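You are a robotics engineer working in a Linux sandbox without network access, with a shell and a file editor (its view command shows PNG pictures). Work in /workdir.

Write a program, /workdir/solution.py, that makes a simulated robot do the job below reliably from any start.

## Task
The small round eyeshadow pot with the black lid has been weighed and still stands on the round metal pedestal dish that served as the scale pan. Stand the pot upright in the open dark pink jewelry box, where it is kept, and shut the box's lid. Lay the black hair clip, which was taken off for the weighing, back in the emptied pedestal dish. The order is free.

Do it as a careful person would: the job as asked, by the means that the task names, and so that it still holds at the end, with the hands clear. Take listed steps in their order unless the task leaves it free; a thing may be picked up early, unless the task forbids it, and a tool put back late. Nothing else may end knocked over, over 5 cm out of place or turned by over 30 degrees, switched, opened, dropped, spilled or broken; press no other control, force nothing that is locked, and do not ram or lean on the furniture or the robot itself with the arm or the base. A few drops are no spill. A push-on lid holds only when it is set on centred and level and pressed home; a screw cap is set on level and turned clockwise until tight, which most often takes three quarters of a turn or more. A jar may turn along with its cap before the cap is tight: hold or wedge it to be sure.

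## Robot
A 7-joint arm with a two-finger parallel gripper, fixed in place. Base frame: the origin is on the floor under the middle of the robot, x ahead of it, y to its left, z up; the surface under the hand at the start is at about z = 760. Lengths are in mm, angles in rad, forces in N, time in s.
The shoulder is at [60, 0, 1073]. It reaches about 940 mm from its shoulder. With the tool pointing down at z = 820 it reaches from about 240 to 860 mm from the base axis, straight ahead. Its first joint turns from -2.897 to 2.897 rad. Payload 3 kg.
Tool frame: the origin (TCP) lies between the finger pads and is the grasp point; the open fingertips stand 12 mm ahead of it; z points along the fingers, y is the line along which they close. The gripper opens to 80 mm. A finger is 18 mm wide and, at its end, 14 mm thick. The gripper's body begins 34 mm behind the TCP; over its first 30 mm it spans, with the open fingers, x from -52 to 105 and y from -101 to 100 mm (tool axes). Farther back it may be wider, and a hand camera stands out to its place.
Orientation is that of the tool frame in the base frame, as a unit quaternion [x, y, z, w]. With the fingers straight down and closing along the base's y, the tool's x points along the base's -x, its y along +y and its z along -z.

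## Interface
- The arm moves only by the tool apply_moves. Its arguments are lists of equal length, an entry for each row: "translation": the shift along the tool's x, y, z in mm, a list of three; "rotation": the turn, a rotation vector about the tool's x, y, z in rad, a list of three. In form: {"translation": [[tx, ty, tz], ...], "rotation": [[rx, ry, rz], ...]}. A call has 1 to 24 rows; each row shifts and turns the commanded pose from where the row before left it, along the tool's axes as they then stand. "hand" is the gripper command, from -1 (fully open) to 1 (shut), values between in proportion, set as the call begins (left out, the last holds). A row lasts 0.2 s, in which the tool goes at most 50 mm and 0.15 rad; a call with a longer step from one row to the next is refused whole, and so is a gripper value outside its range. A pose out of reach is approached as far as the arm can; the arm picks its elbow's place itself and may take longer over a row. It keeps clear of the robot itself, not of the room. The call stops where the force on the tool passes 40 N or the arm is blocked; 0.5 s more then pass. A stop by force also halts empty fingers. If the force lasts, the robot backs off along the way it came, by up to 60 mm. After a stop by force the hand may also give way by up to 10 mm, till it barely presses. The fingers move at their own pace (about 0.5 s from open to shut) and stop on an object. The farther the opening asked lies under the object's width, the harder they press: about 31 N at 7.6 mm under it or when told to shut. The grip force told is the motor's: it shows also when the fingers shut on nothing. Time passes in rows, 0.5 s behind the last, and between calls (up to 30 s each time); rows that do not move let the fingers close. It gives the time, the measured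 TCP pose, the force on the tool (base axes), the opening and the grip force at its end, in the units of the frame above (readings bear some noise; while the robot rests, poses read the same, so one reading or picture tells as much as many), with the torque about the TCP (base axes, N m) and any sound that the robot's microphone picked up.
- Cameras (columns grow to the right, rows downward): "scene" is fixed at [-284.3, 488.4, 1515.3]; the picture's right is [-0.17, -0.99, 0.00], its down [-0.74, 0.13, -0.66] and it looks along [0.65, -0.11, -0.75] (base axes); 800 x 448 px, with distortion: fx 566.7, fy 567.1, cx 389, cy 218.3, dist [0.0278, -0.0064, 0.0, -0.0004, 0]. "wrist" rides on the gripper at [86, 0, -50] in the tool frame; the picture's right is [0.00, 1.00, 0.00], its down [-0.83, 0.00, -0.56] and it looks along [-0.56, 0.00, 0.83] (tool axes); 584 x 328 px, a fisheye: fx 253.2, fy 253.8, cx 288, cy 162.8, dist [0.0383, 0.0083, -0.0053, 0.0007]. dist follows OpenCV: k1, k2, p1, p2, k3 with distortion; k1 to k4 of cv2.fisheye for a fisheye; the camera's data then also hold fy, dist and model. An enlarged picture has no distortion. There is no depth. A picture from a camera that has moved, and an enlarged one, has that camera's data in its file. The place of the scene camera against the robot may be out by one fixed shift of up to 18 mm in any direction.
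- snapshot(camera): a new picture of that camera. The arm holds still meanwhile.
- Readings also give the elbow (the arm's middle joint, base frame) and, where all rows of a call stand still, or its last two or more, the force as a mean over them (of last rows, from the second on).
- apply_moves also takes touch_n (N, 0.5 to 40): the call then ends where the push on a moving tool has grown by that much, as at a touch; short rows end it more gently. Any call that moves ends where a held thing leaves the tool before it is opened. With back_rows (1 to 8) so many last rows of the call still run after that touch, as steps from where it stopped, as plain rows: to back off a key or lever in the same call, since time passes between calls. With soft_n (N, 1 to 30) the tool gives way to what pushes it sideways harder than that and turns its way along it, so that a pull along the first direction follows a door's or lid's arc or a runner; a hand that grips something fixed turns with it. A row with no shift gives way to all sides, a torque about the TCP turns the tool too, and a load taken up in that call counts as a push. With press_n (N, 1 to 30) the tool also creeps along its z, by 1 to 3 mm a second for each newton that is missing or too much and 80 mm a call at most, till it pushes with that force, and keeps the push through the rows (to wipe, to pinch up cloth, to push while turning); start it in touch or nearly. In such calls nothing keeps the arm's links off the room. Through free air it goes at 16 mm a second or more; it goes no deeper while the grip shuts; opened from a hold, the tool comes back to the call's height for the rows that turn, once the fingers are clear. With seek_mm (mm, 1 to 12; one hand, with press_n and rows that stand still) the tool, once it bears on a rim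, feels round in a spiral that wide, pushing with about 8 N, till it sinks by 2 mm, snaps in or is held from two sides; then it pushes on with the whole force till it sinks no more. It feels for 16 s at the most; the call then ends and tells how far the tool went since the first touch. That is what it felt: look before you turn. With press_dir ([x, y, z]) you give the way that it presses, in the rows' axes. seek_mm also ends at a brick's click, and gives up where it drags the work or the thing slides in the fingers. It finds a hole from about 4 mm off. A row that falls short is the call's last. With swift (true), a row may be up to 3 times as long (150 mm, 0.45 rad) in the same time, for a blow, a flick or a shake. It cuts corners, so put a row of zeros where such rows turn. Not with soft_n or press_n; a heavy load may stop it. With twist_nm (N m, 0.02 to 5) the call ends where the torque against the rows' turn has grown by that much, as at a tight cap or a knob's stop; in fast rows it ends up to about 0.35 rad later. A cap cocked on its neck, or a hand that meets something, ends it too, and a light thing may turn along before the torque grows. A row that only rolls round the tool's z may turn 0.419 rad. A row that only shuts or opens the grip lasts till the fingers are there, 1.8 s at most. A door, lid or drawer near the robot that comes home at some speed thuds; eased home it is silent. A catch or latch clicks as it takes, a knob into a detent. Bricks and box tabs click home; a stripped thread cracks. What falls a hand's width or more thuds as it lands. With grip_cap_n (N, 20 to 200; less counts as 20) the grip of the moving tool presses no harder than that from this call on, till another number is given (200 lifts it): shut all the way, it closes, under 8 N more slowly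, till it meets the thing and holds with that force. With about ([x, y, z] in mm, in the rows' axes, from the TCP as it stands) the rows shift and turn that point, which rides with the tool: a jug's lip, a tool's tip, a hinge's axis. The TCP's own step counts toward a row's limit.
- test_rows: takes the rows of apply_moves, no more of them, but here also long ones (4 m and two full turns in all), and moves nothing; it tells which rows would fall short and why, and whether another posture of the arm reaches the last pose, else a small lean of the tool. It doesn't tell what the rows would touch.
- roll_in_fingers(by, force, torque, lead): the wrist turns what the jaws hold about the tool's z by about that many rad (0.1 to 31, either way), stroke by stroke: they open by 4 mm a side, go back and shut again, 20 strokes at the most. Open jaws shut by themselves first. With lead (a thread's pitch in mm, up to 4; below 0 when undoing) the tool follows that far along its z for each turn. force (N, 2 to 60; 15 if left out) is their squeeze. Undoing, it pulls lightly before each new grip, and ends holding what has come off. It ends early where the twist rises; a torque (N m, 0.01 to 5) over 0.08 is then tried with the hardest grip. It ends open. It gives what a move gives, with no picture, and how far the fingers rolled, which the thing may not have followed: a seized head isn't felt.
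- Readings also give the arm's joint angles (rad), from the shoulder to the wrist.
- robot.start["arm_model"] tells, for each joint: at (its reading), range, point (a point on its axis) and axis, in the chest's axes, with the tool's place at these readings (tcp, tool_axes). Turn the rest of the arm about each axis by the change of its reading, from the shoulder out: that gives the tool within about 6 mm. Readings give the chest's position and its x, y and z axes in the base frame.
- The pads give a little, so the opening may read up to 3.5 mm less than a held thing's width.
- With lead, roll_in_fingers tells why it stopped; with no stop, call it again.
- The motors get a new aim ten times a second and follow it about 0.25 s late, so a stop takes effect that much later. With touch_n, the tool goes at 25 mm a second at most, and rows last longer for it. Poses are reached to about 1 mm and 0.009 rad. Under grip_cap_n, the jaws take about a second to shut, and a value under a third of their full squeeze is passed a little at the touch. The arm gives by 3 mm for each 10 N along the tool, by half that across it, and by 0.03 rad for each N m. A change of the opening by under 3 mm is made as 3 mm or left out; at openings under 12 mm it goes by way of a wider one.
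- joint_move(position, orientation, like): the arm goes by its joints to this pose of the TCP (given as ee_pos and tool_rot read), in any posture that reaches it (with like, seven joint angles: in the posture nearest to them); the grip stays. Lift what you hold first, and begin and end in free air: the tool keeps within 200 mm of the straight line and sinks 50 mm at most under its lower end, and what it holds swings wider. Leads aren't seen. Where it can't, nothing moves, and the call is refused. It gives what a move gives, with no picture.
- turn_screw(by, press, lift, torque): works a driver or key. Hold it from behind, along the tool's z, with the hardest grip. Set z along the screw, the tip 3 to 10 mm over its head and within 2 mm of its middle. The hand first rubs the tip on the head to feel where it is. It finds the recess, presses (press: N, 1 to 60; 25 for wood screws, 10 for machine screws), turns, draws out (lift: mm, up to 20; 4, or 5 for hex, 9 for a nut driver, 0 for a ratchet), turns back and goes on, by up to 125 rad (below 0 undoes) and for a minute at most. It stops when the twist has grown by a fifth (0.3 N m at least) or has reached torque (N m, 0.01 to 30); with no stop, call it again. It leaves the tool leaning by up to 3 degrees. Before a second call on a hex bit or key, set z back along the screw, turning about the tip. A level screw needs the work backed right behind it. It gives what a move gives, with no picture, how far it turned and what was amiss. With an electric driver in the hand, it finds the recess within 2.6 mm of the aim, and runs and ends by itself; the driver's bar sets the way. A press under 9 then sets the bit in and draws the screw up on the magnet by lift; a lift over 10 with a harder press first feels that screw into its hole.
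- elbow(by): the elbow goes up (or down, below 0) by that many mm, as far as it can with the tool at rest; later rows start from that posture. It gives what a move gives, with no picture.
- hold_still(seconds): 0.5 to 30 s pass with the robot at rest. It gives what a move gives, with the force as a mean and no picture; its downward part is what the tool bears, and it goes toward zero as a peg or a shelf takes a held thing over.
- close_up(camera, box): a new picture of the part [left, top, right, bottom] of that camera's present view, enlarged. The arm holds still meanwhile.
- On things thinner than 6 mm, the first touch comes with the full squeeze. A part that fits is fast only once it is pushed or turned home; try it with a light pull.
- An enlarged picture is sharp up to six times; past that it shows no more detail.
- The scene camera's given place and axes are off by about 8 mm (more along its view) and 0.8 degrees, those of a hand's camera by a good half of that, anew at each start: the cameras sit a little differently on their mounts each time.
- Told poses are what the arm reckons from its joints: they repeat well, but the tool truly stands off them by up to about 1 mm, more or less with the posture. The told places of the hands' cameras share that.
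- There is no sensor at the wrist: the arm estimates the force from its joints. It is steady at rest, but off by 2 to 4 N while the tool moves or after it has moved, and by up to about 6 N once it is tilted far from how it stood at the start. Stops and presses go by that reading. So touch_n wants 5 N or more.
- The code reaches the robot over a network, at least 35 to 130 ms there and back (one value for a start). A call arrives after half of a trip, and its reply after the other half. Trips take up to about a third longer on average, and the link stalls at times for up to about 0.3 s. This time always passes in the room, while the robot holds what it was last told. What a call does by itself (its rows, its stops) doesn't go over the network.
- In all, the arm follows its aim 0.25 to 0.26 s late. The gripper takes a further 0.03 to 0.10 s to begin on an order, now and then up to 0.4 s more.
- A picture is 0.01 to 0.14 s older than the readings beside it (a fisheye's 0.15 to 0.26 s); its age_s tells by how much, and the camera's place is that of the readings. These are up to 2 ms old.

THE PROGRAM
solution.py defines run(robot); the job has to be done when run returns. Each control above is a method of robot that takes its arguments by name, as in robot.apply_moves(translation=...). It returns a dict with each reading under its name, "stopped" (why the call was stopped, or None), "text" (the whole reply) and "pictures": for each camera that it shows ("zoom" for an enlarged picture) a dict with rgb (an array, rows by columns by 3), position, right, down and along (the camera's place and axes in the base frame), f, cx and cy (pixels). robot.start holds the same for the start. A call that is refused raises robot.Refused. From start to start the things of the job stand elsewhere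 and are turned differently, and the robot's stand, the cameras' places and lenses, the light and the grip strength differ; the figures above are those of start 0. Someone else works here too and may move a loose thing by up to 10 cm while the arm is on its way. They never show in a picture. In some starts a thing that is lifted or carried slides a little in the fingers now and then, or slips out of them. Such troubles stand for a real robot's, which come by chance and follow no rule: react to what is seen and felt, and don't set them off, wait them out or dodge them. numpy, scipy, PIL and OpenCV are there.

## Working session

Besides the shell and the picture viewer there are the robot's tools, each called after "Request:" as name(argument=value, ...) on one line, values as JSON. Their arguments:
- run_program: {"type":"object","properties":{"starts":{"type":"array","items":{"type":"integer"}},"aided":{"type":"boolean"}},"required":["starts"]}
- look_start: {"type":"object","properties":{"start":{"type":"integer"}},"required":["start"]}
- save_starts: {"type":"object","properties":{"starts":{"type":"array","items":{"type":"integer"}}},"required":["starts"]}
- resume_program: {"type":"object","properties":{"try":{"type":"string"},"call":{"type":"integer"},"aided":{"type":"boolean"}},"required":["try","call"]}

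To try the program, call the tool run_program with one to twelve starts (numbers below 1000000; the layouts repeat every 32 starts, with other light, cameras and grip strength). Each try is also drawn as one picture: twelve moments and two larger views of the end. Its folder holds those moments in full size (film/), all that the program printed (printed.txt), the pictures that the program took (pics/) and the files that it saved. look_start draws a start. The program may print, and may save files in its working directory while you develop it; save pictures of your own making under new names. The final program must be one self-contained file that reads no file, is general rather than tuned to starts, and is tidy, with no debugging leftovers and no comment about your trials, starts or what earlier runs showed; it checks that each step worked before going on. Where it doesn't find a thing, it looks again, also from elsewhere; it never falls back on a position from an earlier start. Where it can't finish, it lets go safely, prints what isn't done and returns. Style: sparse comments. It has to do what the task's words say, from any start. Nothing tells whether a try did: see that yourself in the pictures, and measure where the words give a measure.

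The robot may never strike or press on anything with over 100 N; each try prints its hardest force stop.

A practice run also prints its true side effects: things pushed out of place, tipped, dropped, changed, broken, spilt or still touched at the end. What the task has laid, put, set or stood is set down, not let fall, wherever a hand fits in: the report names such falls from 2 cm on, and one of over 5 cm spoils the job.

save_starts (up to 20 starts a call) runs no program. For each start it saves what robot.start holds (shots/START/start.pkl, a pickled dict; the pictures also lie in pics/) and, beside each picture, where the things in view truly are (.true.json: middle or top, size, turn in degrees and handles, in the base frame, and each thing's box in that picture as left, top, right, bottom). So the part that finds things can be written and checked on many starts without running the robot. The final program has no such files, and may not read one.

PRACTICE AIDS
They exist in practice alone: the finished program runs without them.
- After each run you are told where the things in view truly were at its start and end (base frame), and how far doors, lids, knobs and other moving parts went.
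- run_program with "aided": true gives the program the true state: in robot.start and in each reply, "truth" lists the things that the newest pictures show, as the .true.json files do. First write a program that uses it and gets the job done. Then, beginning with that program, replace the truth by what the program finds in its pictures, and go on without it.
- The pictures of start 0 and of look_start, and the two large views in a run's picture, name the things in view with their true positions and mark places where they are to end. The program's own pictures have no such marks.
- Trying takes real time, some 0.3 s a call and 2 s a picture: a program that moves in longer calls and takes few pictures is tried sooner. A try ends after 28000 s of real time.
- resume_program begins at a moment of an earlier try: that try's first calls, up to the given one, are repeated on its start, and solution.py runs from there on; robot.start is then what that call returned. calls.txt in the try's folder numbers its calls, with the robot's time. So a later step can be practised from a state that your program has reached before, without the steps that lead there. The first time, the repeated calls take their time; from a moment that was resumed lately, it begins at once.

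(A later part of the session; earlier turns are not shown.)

```bash
cd /workdir && ls -la dev | head -80 && wc -l dev/p*.py && cat dev/build.sh && cat dev/p0_head.py dev/p1_motion.py
```

```text
total 27212
drwxr-xr-x 2 agent agent    4096 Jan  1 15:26 .
drwxr-xr-x 7 agent agent    4096 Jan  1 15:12 ..
-rw-r--r-- 1 agent agent     645 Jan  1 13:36 aid.py
-rw-r--r-- 1 agent agent     244 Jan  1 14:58 build.sh
-rw-r--r-- 1 agent agent     168 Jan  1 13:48 build_aided.sh
-rw-r--r-- 1 agent agent    1982 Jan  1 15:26 data.py
-rw-r--r-- 1 agent agent 1046235 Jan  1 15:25 g.png
-rw-r--r-- 1 agent agent     437 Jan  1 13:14 grid.py
-rw-r--r-- 1 agent agent     863 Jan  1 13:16 handv.py
-rw-r--r-- 1 agent agent    2878 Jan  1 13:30 lib0.py
-rw-r--r-- 1 agent agent 4163323 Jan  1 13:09 m_scene_0.png
-rw-r--r-- 1 agent agent 4287897 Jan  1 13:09 m_scene_16.png
-rw-r--r-- 1 agent agent 4185809 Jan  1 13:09 m_scene_24.png
-rw-r--r-- 1 agent agent 4454142 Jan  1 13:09 m_scene_8.png
-rw-r--r-- 1 agent agent 4807836 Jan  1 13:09 m_wrist_0.png
-rw-r--r-- 1 agent agent 4677961 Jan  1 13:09 m_wrist_16.png
-rw-r--r-- 1 agent agent     470 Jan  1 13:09 mont.py
-rw-r--r-- 1 agent agent     947 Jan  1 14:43 mounts.pkl
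-rw-r--r-- 1 agent agent   12586 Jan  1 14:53 old_p3_task.py
-rw-r--r-- 1 agent agent    6371 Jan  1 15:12 p0_head.py
-rw-r--r-- 1 agent agent   13765 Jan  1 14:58 p1_motion.py
-rw-r--r-- 1 agent agent    3409 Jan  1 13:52 p2_truth.py
-rw-r--r-- 1 agent agent    4198 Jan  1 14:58 p2a_view.py
-rw-r--r-- 1 agent agent   15369 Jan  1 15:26 p2b_find.py
-rw-r--r-- 1 agent agent   21808 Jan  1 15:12 p3_task.py
-rw-r--r-- 1 agent agent     670 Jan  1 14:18 showv.py
-rw-r--r-- 1 agent agent    3049 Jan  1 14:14 sim.py
-rw-r--r-- 1 agent agent    2643 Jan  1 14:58 spy.py
-rw-r--r-- 1 agent agent    1171 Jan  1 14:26 summ.py
-rw-r--r-- 1 agent agent     354 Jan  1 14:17 t27.py
-rw-r--r-- 1 agent agent    1531 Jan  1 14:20 t27b.py
-rw-r--r-- 1 agent agent     469 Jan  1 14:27 t_box.py
-rw-r--r-- 1 agent agent     852 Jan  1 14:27 t_box2.py
-rw-r--r-- 1 agent agent     497 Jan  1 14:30 t_box3.py
-rw-r--r-- 1 agent agent     782 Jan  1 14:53 t_box4.py
-rw-r--r-- 1 agent agent     755 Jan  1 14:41 t_cal.py
-rw-r--r-- 1 agent agent     412 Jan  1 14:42 t_cal2.py
-rw-r--r-- 1 agent agent    1080 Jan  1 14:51 t_clip.py
-rw-r--r-- 1 agent agent    1368 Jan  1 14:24 t_col.py
-rw-r--r-- 1 agent agent     788 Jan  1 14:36 t_dish.py
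-rw-r--r-- 1 agent agent     661 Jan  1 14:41 t_mir.py
-rw-r--r-- 1 agent agent    1912 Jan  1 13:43 t_place.py
-rw-r--r-- 1 agent agent     696 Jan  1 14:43 t_pot.py
-rw-r--r-- 1 agent agent    1219 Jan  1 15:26 t_pot2.py
-rw-r--r-- 1 agent agent    1195 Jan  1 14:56 t_shape.py
-rw-r--r-- 1 agent agent     707 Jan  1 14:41 t_top.py
-rw-r--r-- 1 agent agent    1414 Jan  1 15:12 x_flip.py
  193 dev/p0_head.py
  277 dev/p1_motion.py
   54 dev/p2_truth.py
   83 dev/p2a_view.py
  306 dev/p2b_find.py
  475 dev/p3_task.py
 1388 total
cd /workdir/dev; cat p0_head.py p1_motion.py p2a_view.py p2b_find.py p3_task.py > ../solution.py
[ "$1" = spy ] && cat spy.py >> ../solution.py
[ -n "$2" ] && cat $2 >> ../solution.py
python3 -m py_compile ../solution.py; rm -rf ../__pycache__
"""Put the eyeshadow pot in the jewelry box, shut the lid, lay the hair clip in the dish."""
from contextlib import suppress
from dataclasses import dataclass, replace
from itertools import chain, product

import cv2
import numpy as np
from scipy import ndimage, optimize
from scipy.spatial.transform import Rotation

# Sizes in mm; heights are above the table.
TABLE = 760.0
BOX_HALF = np.array([65.0, 95.0])
BOX_WALL, BOX_RIM = 5.0, 85.0
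HINGE = np.array([-67.0, 0.0, BOX_RIM])
LID_LENGTH, LID_THICK, TAB_LENGTH, LID_OPEN = 132.0, 17.0, 19.0, np.radians(100)
DISH_RADIUS, DISH_RIM, DISH_FLOOR = 65.0, 93.0, 74.0
POT_RADIUS, POT_HEIGHT = 22.5, 25.0
CLIP_LENGTH, CLIP_WIDTH, CLIP_HEIGHT = 52.0, 11.0, 7.0
TIP = 12.0
NEAR, FAR = 320.0, 880.0

X, Y, Z = np.eye(3)
DOWN = np.diag([-1.0, 1.0, -1.0])


class Trouble(Exception):
    """A step did not work out."""


# ---------------------------------------------------------------- geometry

def rotation(vector):
    vector = np.asarray(vector, float)
    return Rotation.from_rotvec(vector.reshape(-1, 3)).as_matrix().reshape(vector.shape + (3,))


def turned(axis, angle):
    return rotation(np.multiply.outer(angle, axis))


def wrap(angle):
    return (angle + np.pi) % (2 * np.pi) - np.pi


def length(vector):
    return np.sqrt(np.einsum('...i,...i', vector, vector))


def heading(angle):
    return np.stack([np.cos(angle), np.sin(angle), np.zeros_like(angle)], -1)


def circle(radius, count):
    return radius * heading(np.arange(count) * 2 * np.pi / count)


def grid(*values):
    return np.array(list(product(*values)), float).T


def hand_axes(yaw, pitch=0.0, roll=0.0):
    """Fingers down at this yaw, then rolled about the hand's x and pitched about its y."""
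    return turned(Z, yaw) @ DOWN @ turned(X, roll) @ turned(Y, pitch)


def make_pose(position, axes):
    """A pose is (x, y, z, yaw, lean about x, lean about y), which interpolates well."""
    lean = np.cross(-Z, axes[..., 2])
    size = length(lean)[..., None]
    lean = lean * np.arctan2(size, -axes[..., 2, 2, None]) / np.maximum(size, 1e-9)
    level = rotation(-lean) @ axes @ DOWN
    yaw = np.arctan2(level[..., 1, 0], level[..., 0, 0])[..., None]
    shape = np.broadcast_shapes(np.shape(position)[:-1], yaw.shape[:-1])
    return np.concatenate([np.broadcast_to(part, shape + part.shape[-1:])
                           for part in (np.asarray(position, float), yaw, lean[..., :2])], -1)


def pose_axes(pose):
    lean = np.concatenate([pose[..., 4:], np.zeros_like(pose[..., :1])], -1)
    return rotation(lean) @ turned(Z, pose[..., 3]) @ DOWN


def shifted(pose, shift):
    pose = np.array(pose)
    pose[..., :3] += shift
    return pose


def between(start, end, steps):
    """Poses from just after start up to end, along the last axis but one."""
    part = np.arange(1, steps + 1)[:, None] / steps
    return start[..., None, :] + part * (end - start)[..., None, :]


def camera_axes(picture):
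    return np.column_stack([picture[name] for name in ('right', 'down', 'along')])


def on_table(point):
    return np.array([point[0], point[1], TABLE])


def in_reach(points):
    return (length(points[..., :2]) > NEAR) & (length(points[..., :2]) < FAR)


def block_distance(points, low, high):
    low, high = np.asarray(low, float), np.asarray(high, float)
    over = np.abs(points - (low + high) / 2) - (high - low) / 2
    return length(np.maximum(over, 0)) + np.minimum(over.max(-1), 0)


@dataclass
class Box:
    """The box's own x points out of its front, its y along the hinge."""
    foot: np.ndarray
    yaw: float
    lid: float = LID_OPEN

    def local(self, points):
        return (points - self.foot) @ turned(Z, self.yaw)

    def world(self, points):
        return np.asarray(points, float) @ turned(Z, self.yaw).T + self.foot

    def on_lid(self, points):
        """From the lid's axes (out from the hinge, along it, through the lid) to the base frame."""
        return self.world(np.asarray(points, float) @ turned(Y, -self.lid).T + HINGE)

    def corners(self):
        rim = grid((-BOX_HALF[0], BOX_HALF[0]), (-BOX_HALF[1], BOX_HALF[1]), [BOX_RIM + 2]).T
        return np.vstack([self.world(rim), self.on_lid(grid([LID_LENGTH + 2], (-90, 90), (0, LID_THICK)).T)])

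    def covers(self, point):
        return (np.abs(self.local(point)[:2]) < BOX_HALF).all()

    def body_distance(self, points):
        p, inner = self.local(points), BOX_HALF - BOX_WALL
        solid = block_distance(p, [*-BOX_HALF, 0], [*BOX_HALF, BOX_RIM])
        return np.maximum(solid, -block_distance(p, [*-inner, BOX_WALL], [*inner, 1000]))

    def lid_distance(self, points):
        p = (self.local(points) - HINGE) @ turned(Y, -self.lid)
        slab = block_distance(p, [0, -BOX_HALF[1], 0], [LID_LENGTH, BOX_HALF[1], LID_THICK])
        return np.minimum(slab, block_distance(p, [LID_LENGTH, -21, 6], [LID_LENGTH + TAB_LENGTH, 21, 13]))


@dataclass
class Pot:
    centre: np.ndarray
    up: np.ndarray

    @property
    def flat(self):
        return abs(self.up[2]) > 0.7

    def top(self):
        return self.centre + POT_HEIGHT / 2 * Z + circle(POT_RADIUS, 6)

    def stance(self, axes):
        """The tilt of a pot that is held with these hand axes, and its middle's height over its lowest point."""
        tilt = np.arccos(np.clip((axes @ self.up)[..., 2], -1, 1))
        return tilt, POT_RADIUS * np.sin(tilt) + POT_HEIGHT / 2 * np.abs(np.cos(tilt))

    def balls(self):
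        across = np.cross(self.up, Y)
        ring = circle(POT_RADIUS - 2, 16) @ np.array([across / length(across), Y, Z])
        return np.array([(*(self.centre + point + side * (POT_HEIGHT / 2 - 2) * self.up), 3)
                         for point in ring for side in (-1, 1)])


@dataclass
class Clip:
    centre: np.ndarray
    yaw: float

    def outline(self):
        return self.centre + grid((-32, 0, 32), (-9, 9), [2]).T @ turned(Z, self.yaw).T


def dish_ring(foot):
    return foot + (DISH_RIM + 2) * Z + circle(DISH_RADIUS + 2, 8)


def dish_distance(foot, points):
    p = points - foot
    p = np.stack([length(p[..., :2]), p[..., 2]], -1)
    bowl = block_distance(p, [-DISH_RADIUS - 1, 55], [DISH_RADIUS + 1, DISH_RIM])
    hollow = np.minimum(p[..., 1] - DISH_FLOOR, (p[..., 1] - DISH_FLOOR + 44 - p[..., 0]) / 1.42)
    return np.minimum(np.maximum(bowl, hollow), block_distance(p, [-42, 0], [42, 55]))


# ---------------------------------------------------------------- the arm's shape and motion

def outline(x, y, z, radius=3.0, spacing=8.0):
    """Small balls just inside a rectangle that spans these x and y ranges."""
    xs, ys = (np.linspace(a + radius, b - radius, 2 + int((b - a - 2 * radius) / spacing))
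              for a, b in (x, y))
    return [(u, v, z, radius) for u, v in product(xs, ys)
            if u in (xs[0], xs[-1]) or v in (ys[0], ys[-1])]


def finger_balls(gap):
    balls = []
    for z, inner, outer in ((9, 0, 14), (3, 0, 14), (-3, 0, 15), (-12, 8, 20), (-21, 12, 26), (-30, 12, 26)):
        balls += outline((-10, 10), (gap / 2 + inner, gap / 2 + outer), z)
    return np.vstack([balls, np.multiply(balls, [1, -1, 1, 1])])


def palm_balls():
    balls = []
    for z, x, y in ((-37, 20, 99), (-45, 23, 102), (-55, 25, 102), (-67, 27, 102),
                    (-80, 30, 104), (-94, 32, 106), (-108, 32, 106)):
        balls += outline((-x, x), (-y, y), z, spacing=8 if z > -60 else 14)
    for z in (-48, -62, -78, -96):
        balls += outline((-53, -28), (-15, 15), z)
    balls += [(x, 0, -93 + (x - 30) * 0.42, 8) for x in range(30, 80, 8)]
    balls += [(92, y, -65, 19) for y in (-5, 5)]
    balls += [(0, 0, z, 47) for z in (-125, -150, -175, -205, -245)]
    balls += [(0, -50, -132, 32), (0, -78, -128, 26), (0, 60, -122, 12), (0, 85, -120, 14)]
    return np.array(balls, float)


PALM = palm_balls()
# Along the forearm, along the wrist's axis, radius.
FOREARM = np.array([(0, 0, 46), (0, 40, 47), (0, 80, 47), (-45, 88, 40), (-90, 85, 40), (-135, 70, 44),
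                    (-175, 40, 56), (-215, 0, 60), (-270, 0, 60), (-330, 0, 65)], float)
NO_LOAD = np.zeros((0, 4))


def hand_balls(gap):
    return np.vstack([PALM, finger_balls(gap)])


def hand_clearance(distance, poses, balls):
    points = poses[..., None, :3] + balls[:, :3] @ np.swapaxes(pose_axes(poses), -1, -2)
    return (distance(points) - balls[:, 3]).min(-1)


def least_change(jacobian, miss):
    normal = jacobian.transpose(0, 2, 1) @ jacobian + 2e-5 * np.eye(6)
    change = (jacobian @ np.linalg.solve(normal, miss[..., None]))[..., 0]
    return change / np.maximum(np.abs(change).max(-1, keepdims=True) / 0.5, 1)


class Kinematics:
    def __init__(self, start):
        model, chest = start['arm_model'], np.array(start['chest position'])
        self.home, self.range = np.array(model['at']), np.array(model['range'])
        self.points = np.array(model['point']) + chest
        self.axes = np.array(model['axis']) / length(np.array(model['axis']))[:, None]
        self.tcp = np.array(start['ee_pos'], float)
        self.tool = Rotation.from_quat(start['tool_rot']).as_matrix()

    def forward(self, joints):
        turns = rotation((joints - self.home)[..., None] * self.axes)
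        frame, place, points, axes = np.eye(3), self.points[0], [], []
        for i, link in enumerate(np.diff([*self.points, self.tcp], axis=0)):
            frame = frame @ turns[..., i, :, :]
            points.append(np.broadcast_to(place, joints.shape[:-1] + (3,)))
            axes.append(frame @ self.axes[i])
            place = place + frame @ link
        return np.stack(points, -2), np.stack(axes, -2), place, frame @ self.tool

    def follow(self, joints, paths):
        """Joint angles along each path (paths by steps by pose) and whether the arm can follow it."""
        joints, goals = np.tile(joints, (len(paths), 1)), pose_axes(paths)
        able, track = np.ones(len(paths), bool), []
        for step in range(paths.shape[1]):
            for _ in range(7):
                points, axes, tcp, tool = self.forward(joints)
                turn = Rotation.from_matrix(goals[:, step] @ tool.transpose(0, 2, 1)).as_rotvec()
                miss = np.hstack([(paths[:, step, :3] - tcp) / 1000, turn])
                if (length(miss[able]) < 0.001).all():
                    break
                jac = np.concatenate([np.cross(axes, tcp[:, None] - points) / 1000, axes], -1)
                change = least_change(jac, miss)
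                last = np.clip(joints[:, 6] + change[:, 6], *self.range[6]) - joints[:, 6]
                at_end = np.abs(last - change[:, 6]) > 1e-9
                if at_end.any():
                    # With the last joint at its end, the elbow swings round instead.
                    rest = least_change(jac[:, :6], miss - jac[:, 6] * last[:, None])
                    change[at_end] = np.column_stack([rest, last])[at_end]
                joints = joints + change
                joints[:, 3] = np.maximum(joints[:, 3], 0.55)
            able &= length(miss) < 0.003
            track.append(joints)
        track = np.stack(track, 1)
        low, high = self.range[:, 0] + 0.06, self.range[:, 1] - 0.06
        low[[2, 3, 6]], high[[2, 6]] = (-1.1, 0.62, -np.inf), (1.1, np.inf)
        low, high = np.minimum(low, track[:, :1]), np.maximum(high, track[:, :1])
        return track, able & ((track >= low) & (track <= high)).all((1, 2))

    def clearance(self, distance, joints):
        points, axes, _, _ = self.forward(joints)
        centres = points[..., 4:5, :] + FOREARM[:, :2] @ axes[..., 4:6, :]
        return (distance(centres) - FOREARM[:, 2]).min(-1)

    def bearing(self, pose):
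        return np.arctan2(pose[..., 1] - self.points[0, 1], pose[..., 0] - self.points[0, 0])


class Arm:
    def __init__(self, robot):
        self.robot, self.model = robot, Kinematics(robot.start)
        self.pose, self.load = None, NO_LOAD
        self.note(robot.start)
        picture = robot.start['pictures']['wrist']
        self.lens = (picture['position'] - self.position) @ self.axes
        self.lens_axes = self.axes.T @ camera_axes(picture)

    def note(self, reply, aim=None):
        self.reply, self.joints, self.gap = reply, np.array(reply['joint angles']), reply['finger_gap']
        self.position = np.array(reply['ee_pos'], float)
        self.axes = Rotation.from_quat(reply['tool_rot']).as_matrix()
        self.pose = make_pose(self.position, self.axes)
        if aim is not None:
            off = Rotation.from_matrix(self.axes.T @ pose_axes(aim)).magnitude()
            if length(aim[:3] - self.position) < 1.2 and off < 0.01:
                self.pose = aim
        return reply

    def move(self, poses, step=26.0, **options):
        """Goes through the poses; returns the last reply, whose 'arrived' tells if it got there."""
        poses = np.array(poses, float).reshape(-1, 6)
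        poses[:, 3] -= 2 * np.pi * np.round((poses[0, 3] - self.pose[3]) / (2 * np.pi))
        path = [self.pose]
        for pose in poses:
            change = pose - path[-1]
            steps = max(length(change[:3]) / step, length(change[3:]) / 0.13)
            if steps > 1e-6:
                path.extend(between(path[-1], pose, int(steps) + 1))
        path = np.array(path + path[-1:])
        axes = pose_axes(path)
        shifts = np.einsum('nij,ni->nj', axes[:-1], np.diff(path[:, :3], axis=0))
        turns = Rotation.from_matrix(axes[:-1].transpose(0, 2, 1) @ axes[1:]).as_rotvec()
        for first in range(0, len(shifts), 24):
            rows = slice(first, first + 24)
            reply = self.robot.apply_moves(translation=shifts[rows].tolist(),
                                           rotation=turns[rows].tolist(), **options)
            arrived = not reply['stopped'] and 'out of reach' not in reply['text']
            self.note(reply, path[1:][rows][-1] if arrived else None)
            if not arrived:
                break
        return {**reply, 'arrived': arrived}

    def set_gap(self, gap):
        still = [[0.0, 0.0, 0.0]] * 3
        self.note(self.robot.apply_moves(translation=still, rotation=still, hand=1 - gap / 40), self.pose)
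        return self.gap

    def unwound(self, strokes):
        """Gives each stroke the whole turns that keep the last joint inside its range."""
        first = strokes[:, 0]
        swing = wrap(self.model.bearing(first) - self.model.bearing(self.pose))
        last = self.joints[6] + swing - (first[:, 3] - self.pose[3])
        strokes = strokes.copy()
        turns = np.round((last - self.model.range[6].mean()) / (2 * np.pi))
        strokes[..., 3] += 2 * np.pi * turns[:, None]
        return strokes

    def route(self, room, stroke, margin=18.0):
        """The lowest short way to the stroke's first pose that the arm can go, or None."""
        goal, balls = stroke[0], np.vstack([PALM, finger_balls(self.gap), self.load])
        middle = (self.pose + goal) / 2
        ways = [np.vstack([self.pose, between(self.pose, goal, 4)])]
        costs = [0.0]
        for height, side in product((120, 160, 210, 270, 320), [0 * X, *circle(130, 8), *circle(260, 8)]):
            way = np.array([self.pose, self.pose, shifted(middle, side), goal, goal])
            way[1:4, 2] = np.maximum(way[1:4, 2], TABLE + height)
            ways.append(way)
            costs.append(length(np.diff(way[:, :3], axis=0)).sum() + 3 * height * (len(self.load) > 0))
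        ways = np.array(ways)[np.argsort(costs)]
        ends = hand_clearance(room, np.array([self.pose, goal]), balls)
        for some in np.array_split(ways, [1, 8, 24, 48]):
            paths = np.concatenate([between(some[:, i], some[:, i + 1], steps)
                                    for i, steps in enumerate((6, 14, 14, 6))], 1)
            away = length(paths[:, :, None, :3] - [self.pose[:3], goal[:3]])
            need = np.minimum(margin, (ends - 1.5 + 0.04 * away).min(-1))
            whole = np.concatenate([paths, np.broadcast_to(stroke, (len(some),) + stroke.shape)], 1)
            track, able = self.model.follow(self.joints, whole)
            forearm = self.model.clearance(room, track[:, :paths.shape[1]])
            able &= forearm.min(1) > min(2.0, self.model.clearance(room, self.joints) - 1)
            for i in np.flatnonzero(able):
                if (hand_clearance(room, paths[i], balls) > need[i]).all():
                    return some[i]
        return None

    def unseen(self, room, poses, points):
        """The share of the points that the hand's camera would not see from each pose."""
        axes = pose_axes(poses)
        eye = (poses[:, :3] + axes @ self.lens)[:, None]
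        x, y, z = np.moveaxis((points - eye) @ axes @ self.lens_axes, -1, 0)
        framed = (np.abs(np.arctan2(y, z) + 0.18) < 0.4) & (np.abs(np.arctan2(x, np.hypot(y, z))) < 0.75)
        open_air = [room(eye + part * (points - eye)) > 0 for part in np.linspace(0.05, 0.9, 24)]
        return 1 - (framed & np.all(open_air, 0)).mean(1)

    def rank(self, task, count=12):
        """The task's best strokes by cost and clearance, as (cost, index) pairs."""
        best, order = [], np.argsort(task.costs, kind='stable')
        strokes = self.unwound(task.strokes)
        rooms = task.rooms * (strokes.shape[1] // len(task.rooms))
        for first in range(0, len(order), 300):
            some = order[first:first + 300]
            if len(best) >= count and task.costs[some[0]] > best[count - 1][0]:
                break
            clear = np.full(len(some), np.inf)
            for step in reversed(range(len(rooms))):
                clear = np.minimum(clear, hand_clearance(rooms[step], strokes[some, step], task.balls))
                some, clear = some[clear > task.least], clear[clear > task.least]
                if not len(some):
                    break
            else:
                paths = np.concatenate([between(self.pose, strokes[some, 0], 6), strokes[some, 1:]], 1)
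                track, able = self.model.follow(self.joints, paths)
                track = track[:, 5:]
                forearm = np.min([self.model.clearance(room, track[:, step])
                                  for step, room in enumerate(rooms)], 0)
                stretch = 3 * np.maximum(1.0 - track[..., 3].min(1), 0)
                twist = np.maximum(np.abs(track[..., 2]).max(1) - 0.4, 0)
                total = (task.costs[some] + 10 * np.maximum(1 - clear / task.want, 0)
                         + 10 * np.maximum(1 - forearm / 20, 0) + 10 * (stretch + twist))
                if task.watch is not None:
                    total += 25 * self.unseen(rooms[0], strokes[some, 0], task.watch)
                able &= forearm > 3
                best = sorted(best + list(zip(total[able], some[able])))
        return best[:count]

    def approach(self, room, task):
        """Travels to the start of the task's best stroke and returns its index."""
        for _, index in self.rank(task):
            way = self.route(room, self.unwound(task.strokes[index][None])[0])
            if way is not None:
                reply = self.move(way)
                if not reply['arrived']:
                    raise Trouble(f'the arm stopped on its way ({reply["stopped"] or "out of reach"})')
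                return index
        raise Trouble('there is no clear way for the hand')


@dataclass
class Task:
    """Ways to do a step: strokes (ways by poses), their costs, and the clearance that they need."""
    strokes: np.ndarray
    costs: np.ndarray
    rooms: list
    balls: np.ndarray
    least: float
    want: float
    watch: np.ndarray = None


@dataclass
class Room:
    """Distance from points to what the hand must not hit."""
    box: Box = None
    dish: np.ndarray = None
    floor: float = TABLE

    def __call__(self, points):
        distance = points[..., 2] - self.floor
        if self.box is not None:
            distance = np.minimum(distance, self.box.body_distance(points))
            distance = np.minimum(distance, self.box.lid_distance(points))
        if self.dish is not None:
            distance = np.minimum(distance, dish_distance(self.dish, points))
        return distance
```

```bash
cd /workdir && cat dev/p3_task.py
```

```text
# ---------------------------------------------------------------- ways to do each step

POT_GAP, CLIP_GAP = 62.0, 36.0
# The grasp point stands this far above the pot's top, so that the fingers hold its lid.
POT_GRIP = 1.0
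TURNING = np.radians(np.arange(-30, 51, 5))


def from_above(poses, *heights):
    return np.stack([shifted(poses, height * Z) for height in heights], 1)


def turn_cost(arm, poses):
    return np.abs(arm.unwound(poses[:, None])[:, 0, 3] - arm.pose[3])


def viewing(arm, room, target, watch, height, yaw=None):
    """Hand poses about this high over the table from which its camera sees the watched points."""
    turn, pitch, back, rise = grid(np.radians(np.arange(0, 360, 20)), np.radians([0, -15, 15]),
                                   (0, 60, 120), (0, 50, 110))
    place = on_table(target) + (height + rise)[:, None] * Z - back[:, None] * heading(turn)
    poses = make_pose(place, hand_axes(turn, pitch))
    costs = 2 * turn_cost(arm, poses) if yaw is None else 10 * np.abs(wrap(turn - yaw))
    costs += 20 * np.abs(pitch) + back / 30 + rise / 10 + np.maximum(length(place[:, :2]) - 700, 0) / 15
    return Task(poses[:, None], costs, [room], np.vstack([hand_balls(arm.gap), arm.load]), 15, 30, watch)


def upright_pitch(up):
    """The hand's pitch at which a pot with this axis (in the hand's axes) stands upright."""
    return np.arctan2(up[..., 0], -up[..., 2])


def pitches_for_box(arm, room):
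    """The cost of standing the pot in the box, for each pitch at which it may be taken."""
    costs = {}
    for pitch in np.radians([0, -7, 7, -14, 14, -21, 21]):
        up = Z @ hand_axes(0.0, pitch)
        best = arm.rank(pot_setting(room, Pot(-up * (POT_GRIP + POT_HEIGHT / 2), up), [pitch]), count=1)
        costs[pitch] = best[0][0] if best else 200.0
        if costs[pitch] < 10:
            break
    return costs


def pot_gripping(arm, room, pot, pitch_costs):
    """By its top if it lies flat, else across its middle; a tipped pot so that the hand can right it."""
    yaws = np.radians(np.arange(0, 360, 10)) if pot.flat else np.arctan2(pot.up[1], pot.up[0]) + np.array([0, np.pi])
    rolls = np.radians([0, -12, 12, -18, 18] if room.box.covers(pot.centre) else [0])
    yaw, pitch, roll = grid(yaws, pitch_costs, rolls)
    axes = hand_axes(yaw, pitch, roll)
    poses = make_pose(pot.centre + pot.flat * (POT_HEIGHT / 2 + POT_GRIP) * Z, axes)
    needed = upright_pitch(pot.up @ axes)
    costs = np.array([pitch_costs[key] for key in pitch]) + 20 * np.abs(roll) + turn_cost(arm, poses)
    costs += 40 * np.abs(needed - np.clip(needed, *TURNING[[0, -1]]))
    return Task(from_above(poses, 75, 50, 25, 0), costs, [room], hand_balls(POT_GAP), 2.5, 8, pot.top())


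def pot_righting(arm, room, held, spot):
    """Sets the pot on the table, turned as far toward upright as the hand can."""
    yaw, pitch = grid(np.radians(np.arange(0, 360, 15)), TURNING)
    axes = hand_axes(yaw, pitch)
    tilt, height = held.stance(axes)
    poses = make_pose(spot + height[:, None] * Z - axes @ held.centre, axes)
    return Task(from_above(poses, 60, 30, 0), 60 * tilt + turn_cost(arm, poses), [room], hand_balls(POT_GAP), 2, 6)


def pot_setting(room, held, pitches):
    """The hand is longer than the box, so it rolls until one end dips in and the pot's edge is down."""
    box = room.box
    flip, roll, pitch, out, along, drop = grid(
        (0, np.pi), np.radians([0, -10, 10, -14, 14, -18, 18]), pitches,
        (-28, -14, 0, 10, 20, 30), (30, 36, 42, 47), (0, 3, 6, 9, 12, 16, 22, 30))
    axes = hand_axes(box.yaw + flip, pitch, roll)
    tilt, height = held.stance(axes)
    height += drop
    side = np.where(roll * np.cos(flip) > 0, -1, 1)
    centre = box.world(np.stack([out, along * side, BOX_WALL + height], -1))
    poses = make_pose(centre - axes @ held.centre, axes)
    fall = height - POT_HEIGHT / 2
    costs = (fall + drop) / 2 + 2 * np.maximum(fall - 15, 0) + 100 * np.maximum(tilt - 0.37, 0)
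    return Task(from_above(poses, 110, 70, 30, 0), costs, [room], hand_balls(55), 3, 6)


def lid_pushing(arm, room):
    """Shut fingers go behind the lid's free edge and follow its arc, leaning out where it is far."""
    box = room.box
    yaw, lean, along, depth = grid(np.radians(np.arange(0, 360, 20)) + box.yaw,
                                   np.radians([0, 15, 28, 38, 46]), (0, -45, 45, -75, 75), (17, 9))
    on_tab = (along == 0) & (depth < 17)
    out = LID_LENGTH + TAB_LENGTH * on_tab - depth + 10 * np.sin(lean)
    outward = np.cross(heading(arm.model.bearing(box.foot)), Z)
    boxes = [replace(box, lid=angle) for angle in np.linspace(box.lid, max(box.lid - 1.0, 0.1), 6)]
    spots = np.column_stack([out, along, np.full(len(yaw), LID_THICK + 45)])
    reaches = np.array([length(state.on_lid(spots) - arm.model.points[0]) for state in boxes])
    steps, fingers = [], finger_balls(0)
    for state, nearer in zip(boxes, reaches.max(0) - reaches):
        axes = turned(outward, lean * np.maximum(1 - nearer / 140, 0)) @ hand_axes(yaw)
        poses = make_pose(state.on_lid(spots) - TIP * axes[..., 2], axes)
        normal = state.on_lid(Z) - state.on_lid(0 * Z)
        for _ in range(5):
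            poses = shifted(poses, -hand_clearance(state.lid_distance, poses, fingers)[:, None] * normal)
        if not steps:
            behind = shifted(poses, 14 * normal)
            steps = [shifted(behind, 45 * Z), shifted(behind, 22 * Z), behind]
        steps.append(poses)
    steps.append(shifted(steps[-1], 40 * Z))
    strokes = np.stack(steps, 1)
    strokes[..., 3] = np.unwrap(strokes[..., 3])
    rooms = [replace(room, box=state) for state in boxes[:1] * 3 + boxes + boxes[-1:]]
    costs = 12 * lean + np.abs(along) / 25 + (17 - depth) / 2 + turn_cost(arm, steps[0])
    return Task(strokes, costs, rooms, PALM, 6, 20)


def lid_pressing(arm, room):
    yaw, lean, along = grid(np.radians(np.arange(0, 360, 30)) + room.box.yaw, np.radians([0, 10, 20, 30]),
                            (0, -35, 35))
    outward = np.cross(heading(arm.model.bearing(room.box.foot)), Z)
    axes = turned(outward, lean) @ hand_axes(yaw)
    spots = np.column_stack([np.full(len(yaw), LID_LENGTH - 18), along, np.full(len(yaw), LID_THICK)])
    poses = make_pose(replace(room.box, lid=0.0).on_lid(spots), axes)
    poses = shifted(poses, -TIP * axes[..., 2] + 10 * np.sin(lean)[:, None] * Z)
    costs = 25 * lean + np.abs(along) / 15 + turn_cost(arm, poses)
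    return Task(from_above(poses, 70, 25, 0), costs, [room], PALM, 5, 20)


def clip_gripping(arm, room, clip):
    """Across the clip; where there is no room for that, askew, so that it turns into the jaws."""
    flip, skew, pitch, along = grid((0, np.pi), np.radians([0, -10, 10, -20, 20, -30, 30, -40, 40]),
                                    np.radians([0, -12, 12, -24, 24]), (0, -7, 7))
    axes = hand_axes(clip.yaw + flip + skew, pitch)
    tips = (clip.centre + along[:, None] * heading(clip.yaw)) * (1, 1, 0)
    tips[:, 2] = clip.centre[2] - CLIP_HEIGHT / 2 + 1.5 + 9 * np.sin(np.abs(pitch))
    poses = make_pose(tips - TIP * axes[..., 2], axes)
    costs = 15 * np.abs(skew) + 12 * np.abs(pitch) + np.abs(along) / 3 + turn_cost(arm, poses)
    return Task(from_above(poses, 105, 70, 35, 0), costs, [replace(room, floor=TABLE - 50)],
                hand_balls(CLIP_GAP), 4, 15, clip.outline())


def clip_laying(arm, room, held, grip_axes):
    yaw = np.radians(np.arange(0, 360, 15))
    axes = turned(Z, yaw) @ grip_axes
    poses = make_pose(room.dish + (DISH_FLOOR + CLIP_HEIGHT / 2) * Z - axes @ held, axes)
    return Task(from_above(poses, 85, 40, 0), turn_cost(arm, poses), [room], PALM, 5, 20, dish_ring(room.dish))


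# ---------------------------------------------------------------- the job

SIGHT = 275.0
# Turn about the robot, distance from it, and the camera's heading from straight outward.
LOOKOUTS = ((0, 400, 0), (0, 600, 1.6), (0, 600, -1.6), (-0.45, 450, 0), (0.45, 450, 0),
            (0.3, 660, 3.1), (-0.3, 660, 3.1), (-0.9, 450, 0), (0.9, 450, 0))


class Job:
    def __init__(self, robot):
        self.arm = Arm(robot)
        self.eyes = Eyes(robot, self.arm)
        self.room = Room()
        self.ahead = self.arm.model.bearing(self.arm.pose)
        self.pot = self.clip = self.held = self.taken_at = None
        self.just_laid = self.latched = False

    # Moving

    def look_at(self, target, watch, height=SIGHT, yaw=None):
        self.arm.approach(self.room, viewing(self.arm, self.room, target, watch, height, yaw))

    def line_up(self, plan, look):
        """Goes to the start of the best stroke and looks again; returns the corrected stroke."""
        for _ in range(4):
            task = plan()
            index = self.arm.approach(self.room, task)
            look()
            stroke = plan().strokes[index]
            change = stroke[-1] - task.strokes[index, -1]
            if length(change[:3]) < 6 and abs(wrap(change[3])) < 0.08:
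                return stroke
        raise Trouble('the thing does not stay where it was seen')

    def lower(self, stroke, spare=0.0):
        """Follows the stroke down till a touch; returns how far above its end the hand stopped."""
        if self.arm.move([*stroke[:-1], shifted(stroke[-1], 5 * Z)], step=10, touch_n=8)['arrived']:
            self.arm.move(shifted(stroke[-1], -spare * Z), step=1.5, touch_n=6)
        return self.arm.position[2] - stroke[-1, 2]

    def rise_to(self, z):
        for _ in range(3):
            left = z - self.arm.pose[2]
            if left > 3:
                self.arm.move([shifted(self.arm.pose, height * Z) for height in (min(left, 4), left)], step=12)

    def grasp(self, stroke, low, high):
        """Goes down, shuts the fingers and tells whether they hold something of this width."""
        if self.lower(stroke) > 3.5:
            raise Trouble('the hand met something on its way down')
        opening, self.taken_at = self.arm.gap, stroke
        if not low < self.arm.set_gap(0) < high:
            self.arm.set_gap(opening)
            raise Trouble('the fingers did not close on the thing')
        self.just_laid, self.grip = False, self.arm.gap

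    def check_hold(self):
        if self.held is not None and self.arm.gap < 0.6 * self.grip:
            self.held, self.arm.load = None, NO_LOAD
            raise Trouble('the thing slipped out of the fingers')

    def release(self, gap, stroke):
        self.check_hold()
        self.arm.set_gap(gap)
        self.held, self.arm.load, self.just_laid = None, NO_LOAD, True
        self.rise_to(stroke[0, 2])

    # Looking

    def outlooks(self):
        """Pictures from where the hand is, then from other places."""
        yield [self.eyes.scene(), self.eyes.wide()]
        for turn, distance, yaw in LOOKOUTS:
            try:
                self.look_at(distance * heading(self.ahead + turn), None, SIGHT + 60, self.ahead + turn + yaw)
            except Trouble:
                self.check_hold()
                continue
            yield [self.eyes.wide()]

    def box_from(self, view, near=None):
        """Takes the box's state from this picture if it shows that well."""
        patch, last = pink_patch(view, near), self.room.box
        if patch is None:
            return False
        if last is None or last.lid > 1.5:
            box = patch.search(np.radians(np.arange(0, 360, 15)), [LID_OPEN])
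        else:
            box = patch.search(last.yaw + np.radians([-40, -20, 0, 20, 40]), [0.04, 0.8, 1.3, LID_OPEN])
        if patch.match(box) < (0.6 if near is None else 0.8) or not in_reach(box.foot):
            return False
        self.room.box = box
        return True

    def measure_box(self):
        for turn in (None, 1.6, 1.6):
            box = self.room.box
            self.look_at(box.foot, box.corners(), SIGHT + 15, turn and self.arm.pose[3] + turn)
            if self.box_from(self.eyes.wide(), box.foot) and length(self.room.box.foot - box.foot) < 40:
                return True
        return False

    def find_box(self):
        if self.room.box is not None and self.measure_box():
            return
        for views in self.outlooks():
            if any(self.box_from(view) for view in views) and self.measure_box():
                return
        raise Trouble('the box is not in sight')

    def check_box(self):
        """From close by the box is only partly seen, so it is measured anew if it seems to have moved."""
        known = self.room.box
        patch = pink_patch(self.eyes.wide(), known.foot)
        if patch is not None:
            seen = patch.fit(known, (8, 2), 0.05)
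            if patch.match(seen) > 0.75 and length(seen.corners() - known.corners()).max() < 10:
                return
        self.rise_to(TABLE + 200)
        self.find_box()

    def see_dish(self):
        """Looks from where the hand is; returns the picture and the rim's pixels."""
        view = self.eyes.close(self.room.dish + DISH_RIM * Z, DISH_RADIUS + 25)
        seen = dish_rim(view, self.room.dish, 25)
        if seen is None:
            view = self.eyes.wide()
            seen = dish_rim(view, self.room.dish, 120)
        if seen is None:
            raise Trouble('the dish is not where it was')
        self.room.dish = seen[0]
        return view, view.project(seen[1])

    def view_dish(self, yaw=None):
        self.look_at(self.room.dish, dish_ring(self.room.dish), SIGHT, yaw)
        return self.see_dish()

    def find_dish(self):
        known = [] if self.room.dish is None else [self.room.dish]
        for self.room.dish in chain(known, (place for views in self.outlooks() for place in dish_places(views))):
            try:
                return self.view_dish()
            except Trouble:
                self.check_hold()
        self.room.dish = known[0] if known else None
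        raise Trouble('the dish is not in sight')

    def see_pot(self):
        floor = self.pot.centre - POT_HEIGHT / 2 * Z
        pot = standing_pot(self.eyes.close(self.pot.centre, 55), floor, 28)
        if pot is None:
            raise Trouble('the pot is not where it was')
        self.pot = pot

    def pot_in_dish(self):
        view, _ = self.find_dish()
        return standing_pot(view, self.room.dish + DISH_FLOOR * Z, 30)

    def pot_in_box(self):
        floor = self.room.box.foot + BOX_WALL * Z
        if self.just_laid:
            pot = standing_pot(self.eyes.close(self.pot.centre, 55), self.pot.centre * (1, 1, 0) + floor[2] * Z, 28)
            self.find_box()
            if pot is not None and self.room.box.covers(pot.centre):
                return pot
        self.find_box()
        floor = self.room.box.foot + BOX_WALL * Z
        pot = standing_pot(self.eyes.close(floor, 125), floor, 85)
        return pot if pot is not None and self.room.box.covers(pot.centre) else None

    def find_pot(self):
        for place in (self.pot_in_box, self.pot_in_dish)[::1 if self.just_laid else -1]:
            pot = place()
            if pot is not None:
                self.pot = pot
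                return
        raise Trouble('the pot is not in sight')

    def see_clip(self):
        floor = self.clip.centre - CLIP_HEIGHT / 2 * Z
        seen = likeliest(clip_sightings(self.eyes.close(self.clip.centre, 55), floor, 60, 0.6))
        if not seen:
            raise Trouble('the clip is not where it was')
        turn = wrap(2 * (seen[0].yaw - self.clip.yaw)) / 2
        self.clip = Clip(seen[0].centre, self.clip.yaw + turn)

    def clip_places(self):
        if self.clip is not None:
            view, _ = self.find_dish()
            yield from likeliest(clip_sightings(view, self.room.dish + DISH_FLOOR * Z, 70, 0.6))[:1]
        lid = self.room.box.foot + (BOX_RIM + LID_THICK) * Z
        for views in self.outlooks():
            sightings = []
            for view in views:
                sightings += clip_sightings(view, TABLE * Z + 500 * heading(self.ahead), 560, 1.5)
                sightings += [pair for pair in clip_sightings(view, lid, 130, 1.5)
                              if self.latched and self.room.box.covers(pair[1].centre)]
            yield from [clip for clip in likeliest(sightings) if self.room(clip.centre) > 0][:2]

    def find_clip(self):
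        for self.clip in self.clip_places():
            try:
                self.look_at(self.clip.centre, self.clip.outline(), self.clip.centre[2] - TABLE + 170)
                return self.see_clip()
            except Trouble:
                continue
        raise Trouble('the clip is not in sight')

    # The steps; each tells whether its aim is met, and is called again if not.

    def survey(self):
        if self.room.box is None:
            self.find_box()
        self.find_dish()
        outward = self.arm.model.bearing(self.room.dish)
        rims = [self.view_dish(outward + turn) for turn in (-1.3, 0.2, 1.7)]
        self.eyes.mount, self.room.dish = calibrate(rims, self.room.dish)
        self.find_box()
        self.ahead = self.arm.model.bearing((self.room.box.foot + self.room.dish) / 2)
        return True

    def take_pot(self):
        arm = self.arm
        pitch_costs = pitches_for_box(arm, self.room) if self.pot.up[2] > 0.9 else dict.fromkeys(TURNING, 0.0)
        arm.set_gap(POT_GAP)
        self.grasp(self.line_up(lambda: pot_gripping(arm, self.room, self.pot, pitch_costs), self.see_pot), 40, 49)
        self.held = Pot((self.pot.centre - arm.position) @ arm.axes, self.pot.up @ arm.axes)
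        arm.load = self.held.balls()
        self.rise_to(arm.pose[2] + 45)

    def stow_pot(self):
        if self.held is None:
            self.find_pot()
            if self.room.box.covers(self.pot.centre):
                return True
            self.take_pot()
        else:
            self.find_box()
        self.check_hold()
        pitches = upright_pitch(self.held.up) + np.radians([0, -6, 6])
        stroke = self.line_up(lambda: pot_setting(self.room, self.held, pitches), self.check_box)
        self.check_hold()
        if self.lower(stroke) > 9:
            raise Trouble('the hand met something on its way into the box')
        self.pot = Pot(self.arm.position + self.arm.axes @ self.held.centre, Z)
        self.release(55, stroke)
        return False

    def shut_lid(self):
        arm = self.arm
        arm.set_gap(0)
        self.find_box()
        if self.room.box.lid > 0.2:
            stroke = self.line_up(lambda: lid_pushing(arm, self.room), self.check_box)
            if not arm.move(stroke[:3], step=10, touch_n=8)['arrived']:
                raise Trouble('the hand met something behind the lid')
            self.room.box = replace(self.room.box, lid=1.2)
            arm.move(stroke[3:], step=8, touch_n=25)
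            self.rise_to(stroke[2, 2] + 30)
            return False
        stroke = self.line_up(lambda: lid_pressing(arm, self.room), self.check_box)
        if self.lower(stroke, 4) > 12:
            raise Trouble('the hand met something above the lid')
        reply = arm.reply
        for _ in range(12):
            if 'click' in reply['text'] or reply['ft_force'][2] > 32:
                break
            reply = arm.move(shifted(arm.pose, -2.5 * Z))
        self.latched = 'click' in reply['text']
        if not self.latched:
            self.rise_to(stroke[1, 2])
            self.latched = abs(self.lower(stroke[1:], 4)) < 2.2
        self.rise_to(stroke[0, 2])
        return self.latched

    def lay_clip(self):
        arm = self.arm
        if self.held is None:
            self.find_clip()
            if self.just_laid and length(self.clip.centre - self.room.dish - DISH_FLOOR * Z) < 30:
                return True
            arm.set_gap(CLIP_GAP)
            self.grasp(self.line_up(lambda: clip_gripping(arm, self.room, self.clip), self.see_clip), 4, 16)
            self.held, self.held_axes = (self.clip.centre - arm.position) @ arm.axes, arm.axes
            arm.load = np.array([(*(self.held + x * X), 7) for x in range(-24, 25, 8)], float)
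            self.rise_to(arm.pose[2] + 40)
        else:
            self.find_dish()
        self.check_hold()
        stroke = self.line_up(lambda: clip_laying(arm, self.room, self.held, self.held_axes), self.see_dish)
        self.check_hold()
        if not -3.5 < self.lower(stroke, 4) < 10:
            raise Trouble("the clip did not meet the dish's floor")
        self.release(26, stroke)
        return False

    def attempt(self, step, tries=8):
        for _ in range(tries):
            try:
                if step():
                    return True
            except (Trouble, self.arm.robot.Refused) as trouble:
                print(f'{step.__name__}: {trouble}')
                self.rise_to(TABLE + 170)
                with suppress(Trouble):
                    self.check_hold()
        self.put_back()
        return False

    def put_back(self):
        """Sets a thing that is still held down where it was taken."""
        if self.held is not None:
            with suppress(Trouble):
                self.arm.approach(self.room, Task(self.taken_at[None], np.zeros(1), [self.room], PALM, 0, 1))
            self.lower(np.array([self.arm.pose, shifted(self.arm.pose, (TABLE + TIP - self.arm.pose[2]) * Z)]))
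            self.arm.set_gap(self.arm.gap + 14)
            self.held, self.arm.load = None, NO_LOAD


def run(robot):
    job = Job(robot)
    found = job.attempt(job.survey, 3)
    stowed = found and job.attempt(job.stow_pot)
    shut = stowed and job.attempt(job.shut_lid)
    laid = stowed and job.attempt(job.lay_clip)
    job.rise_to(TABLE + 220)
    for done, what in ((stowed, 'the pot is not in the box'), (shut, "the box's lid is not shut"),
                       (laid, 'the clip is not in the dish')):
        if not done:
            print(f'Not done: {what}.')
```

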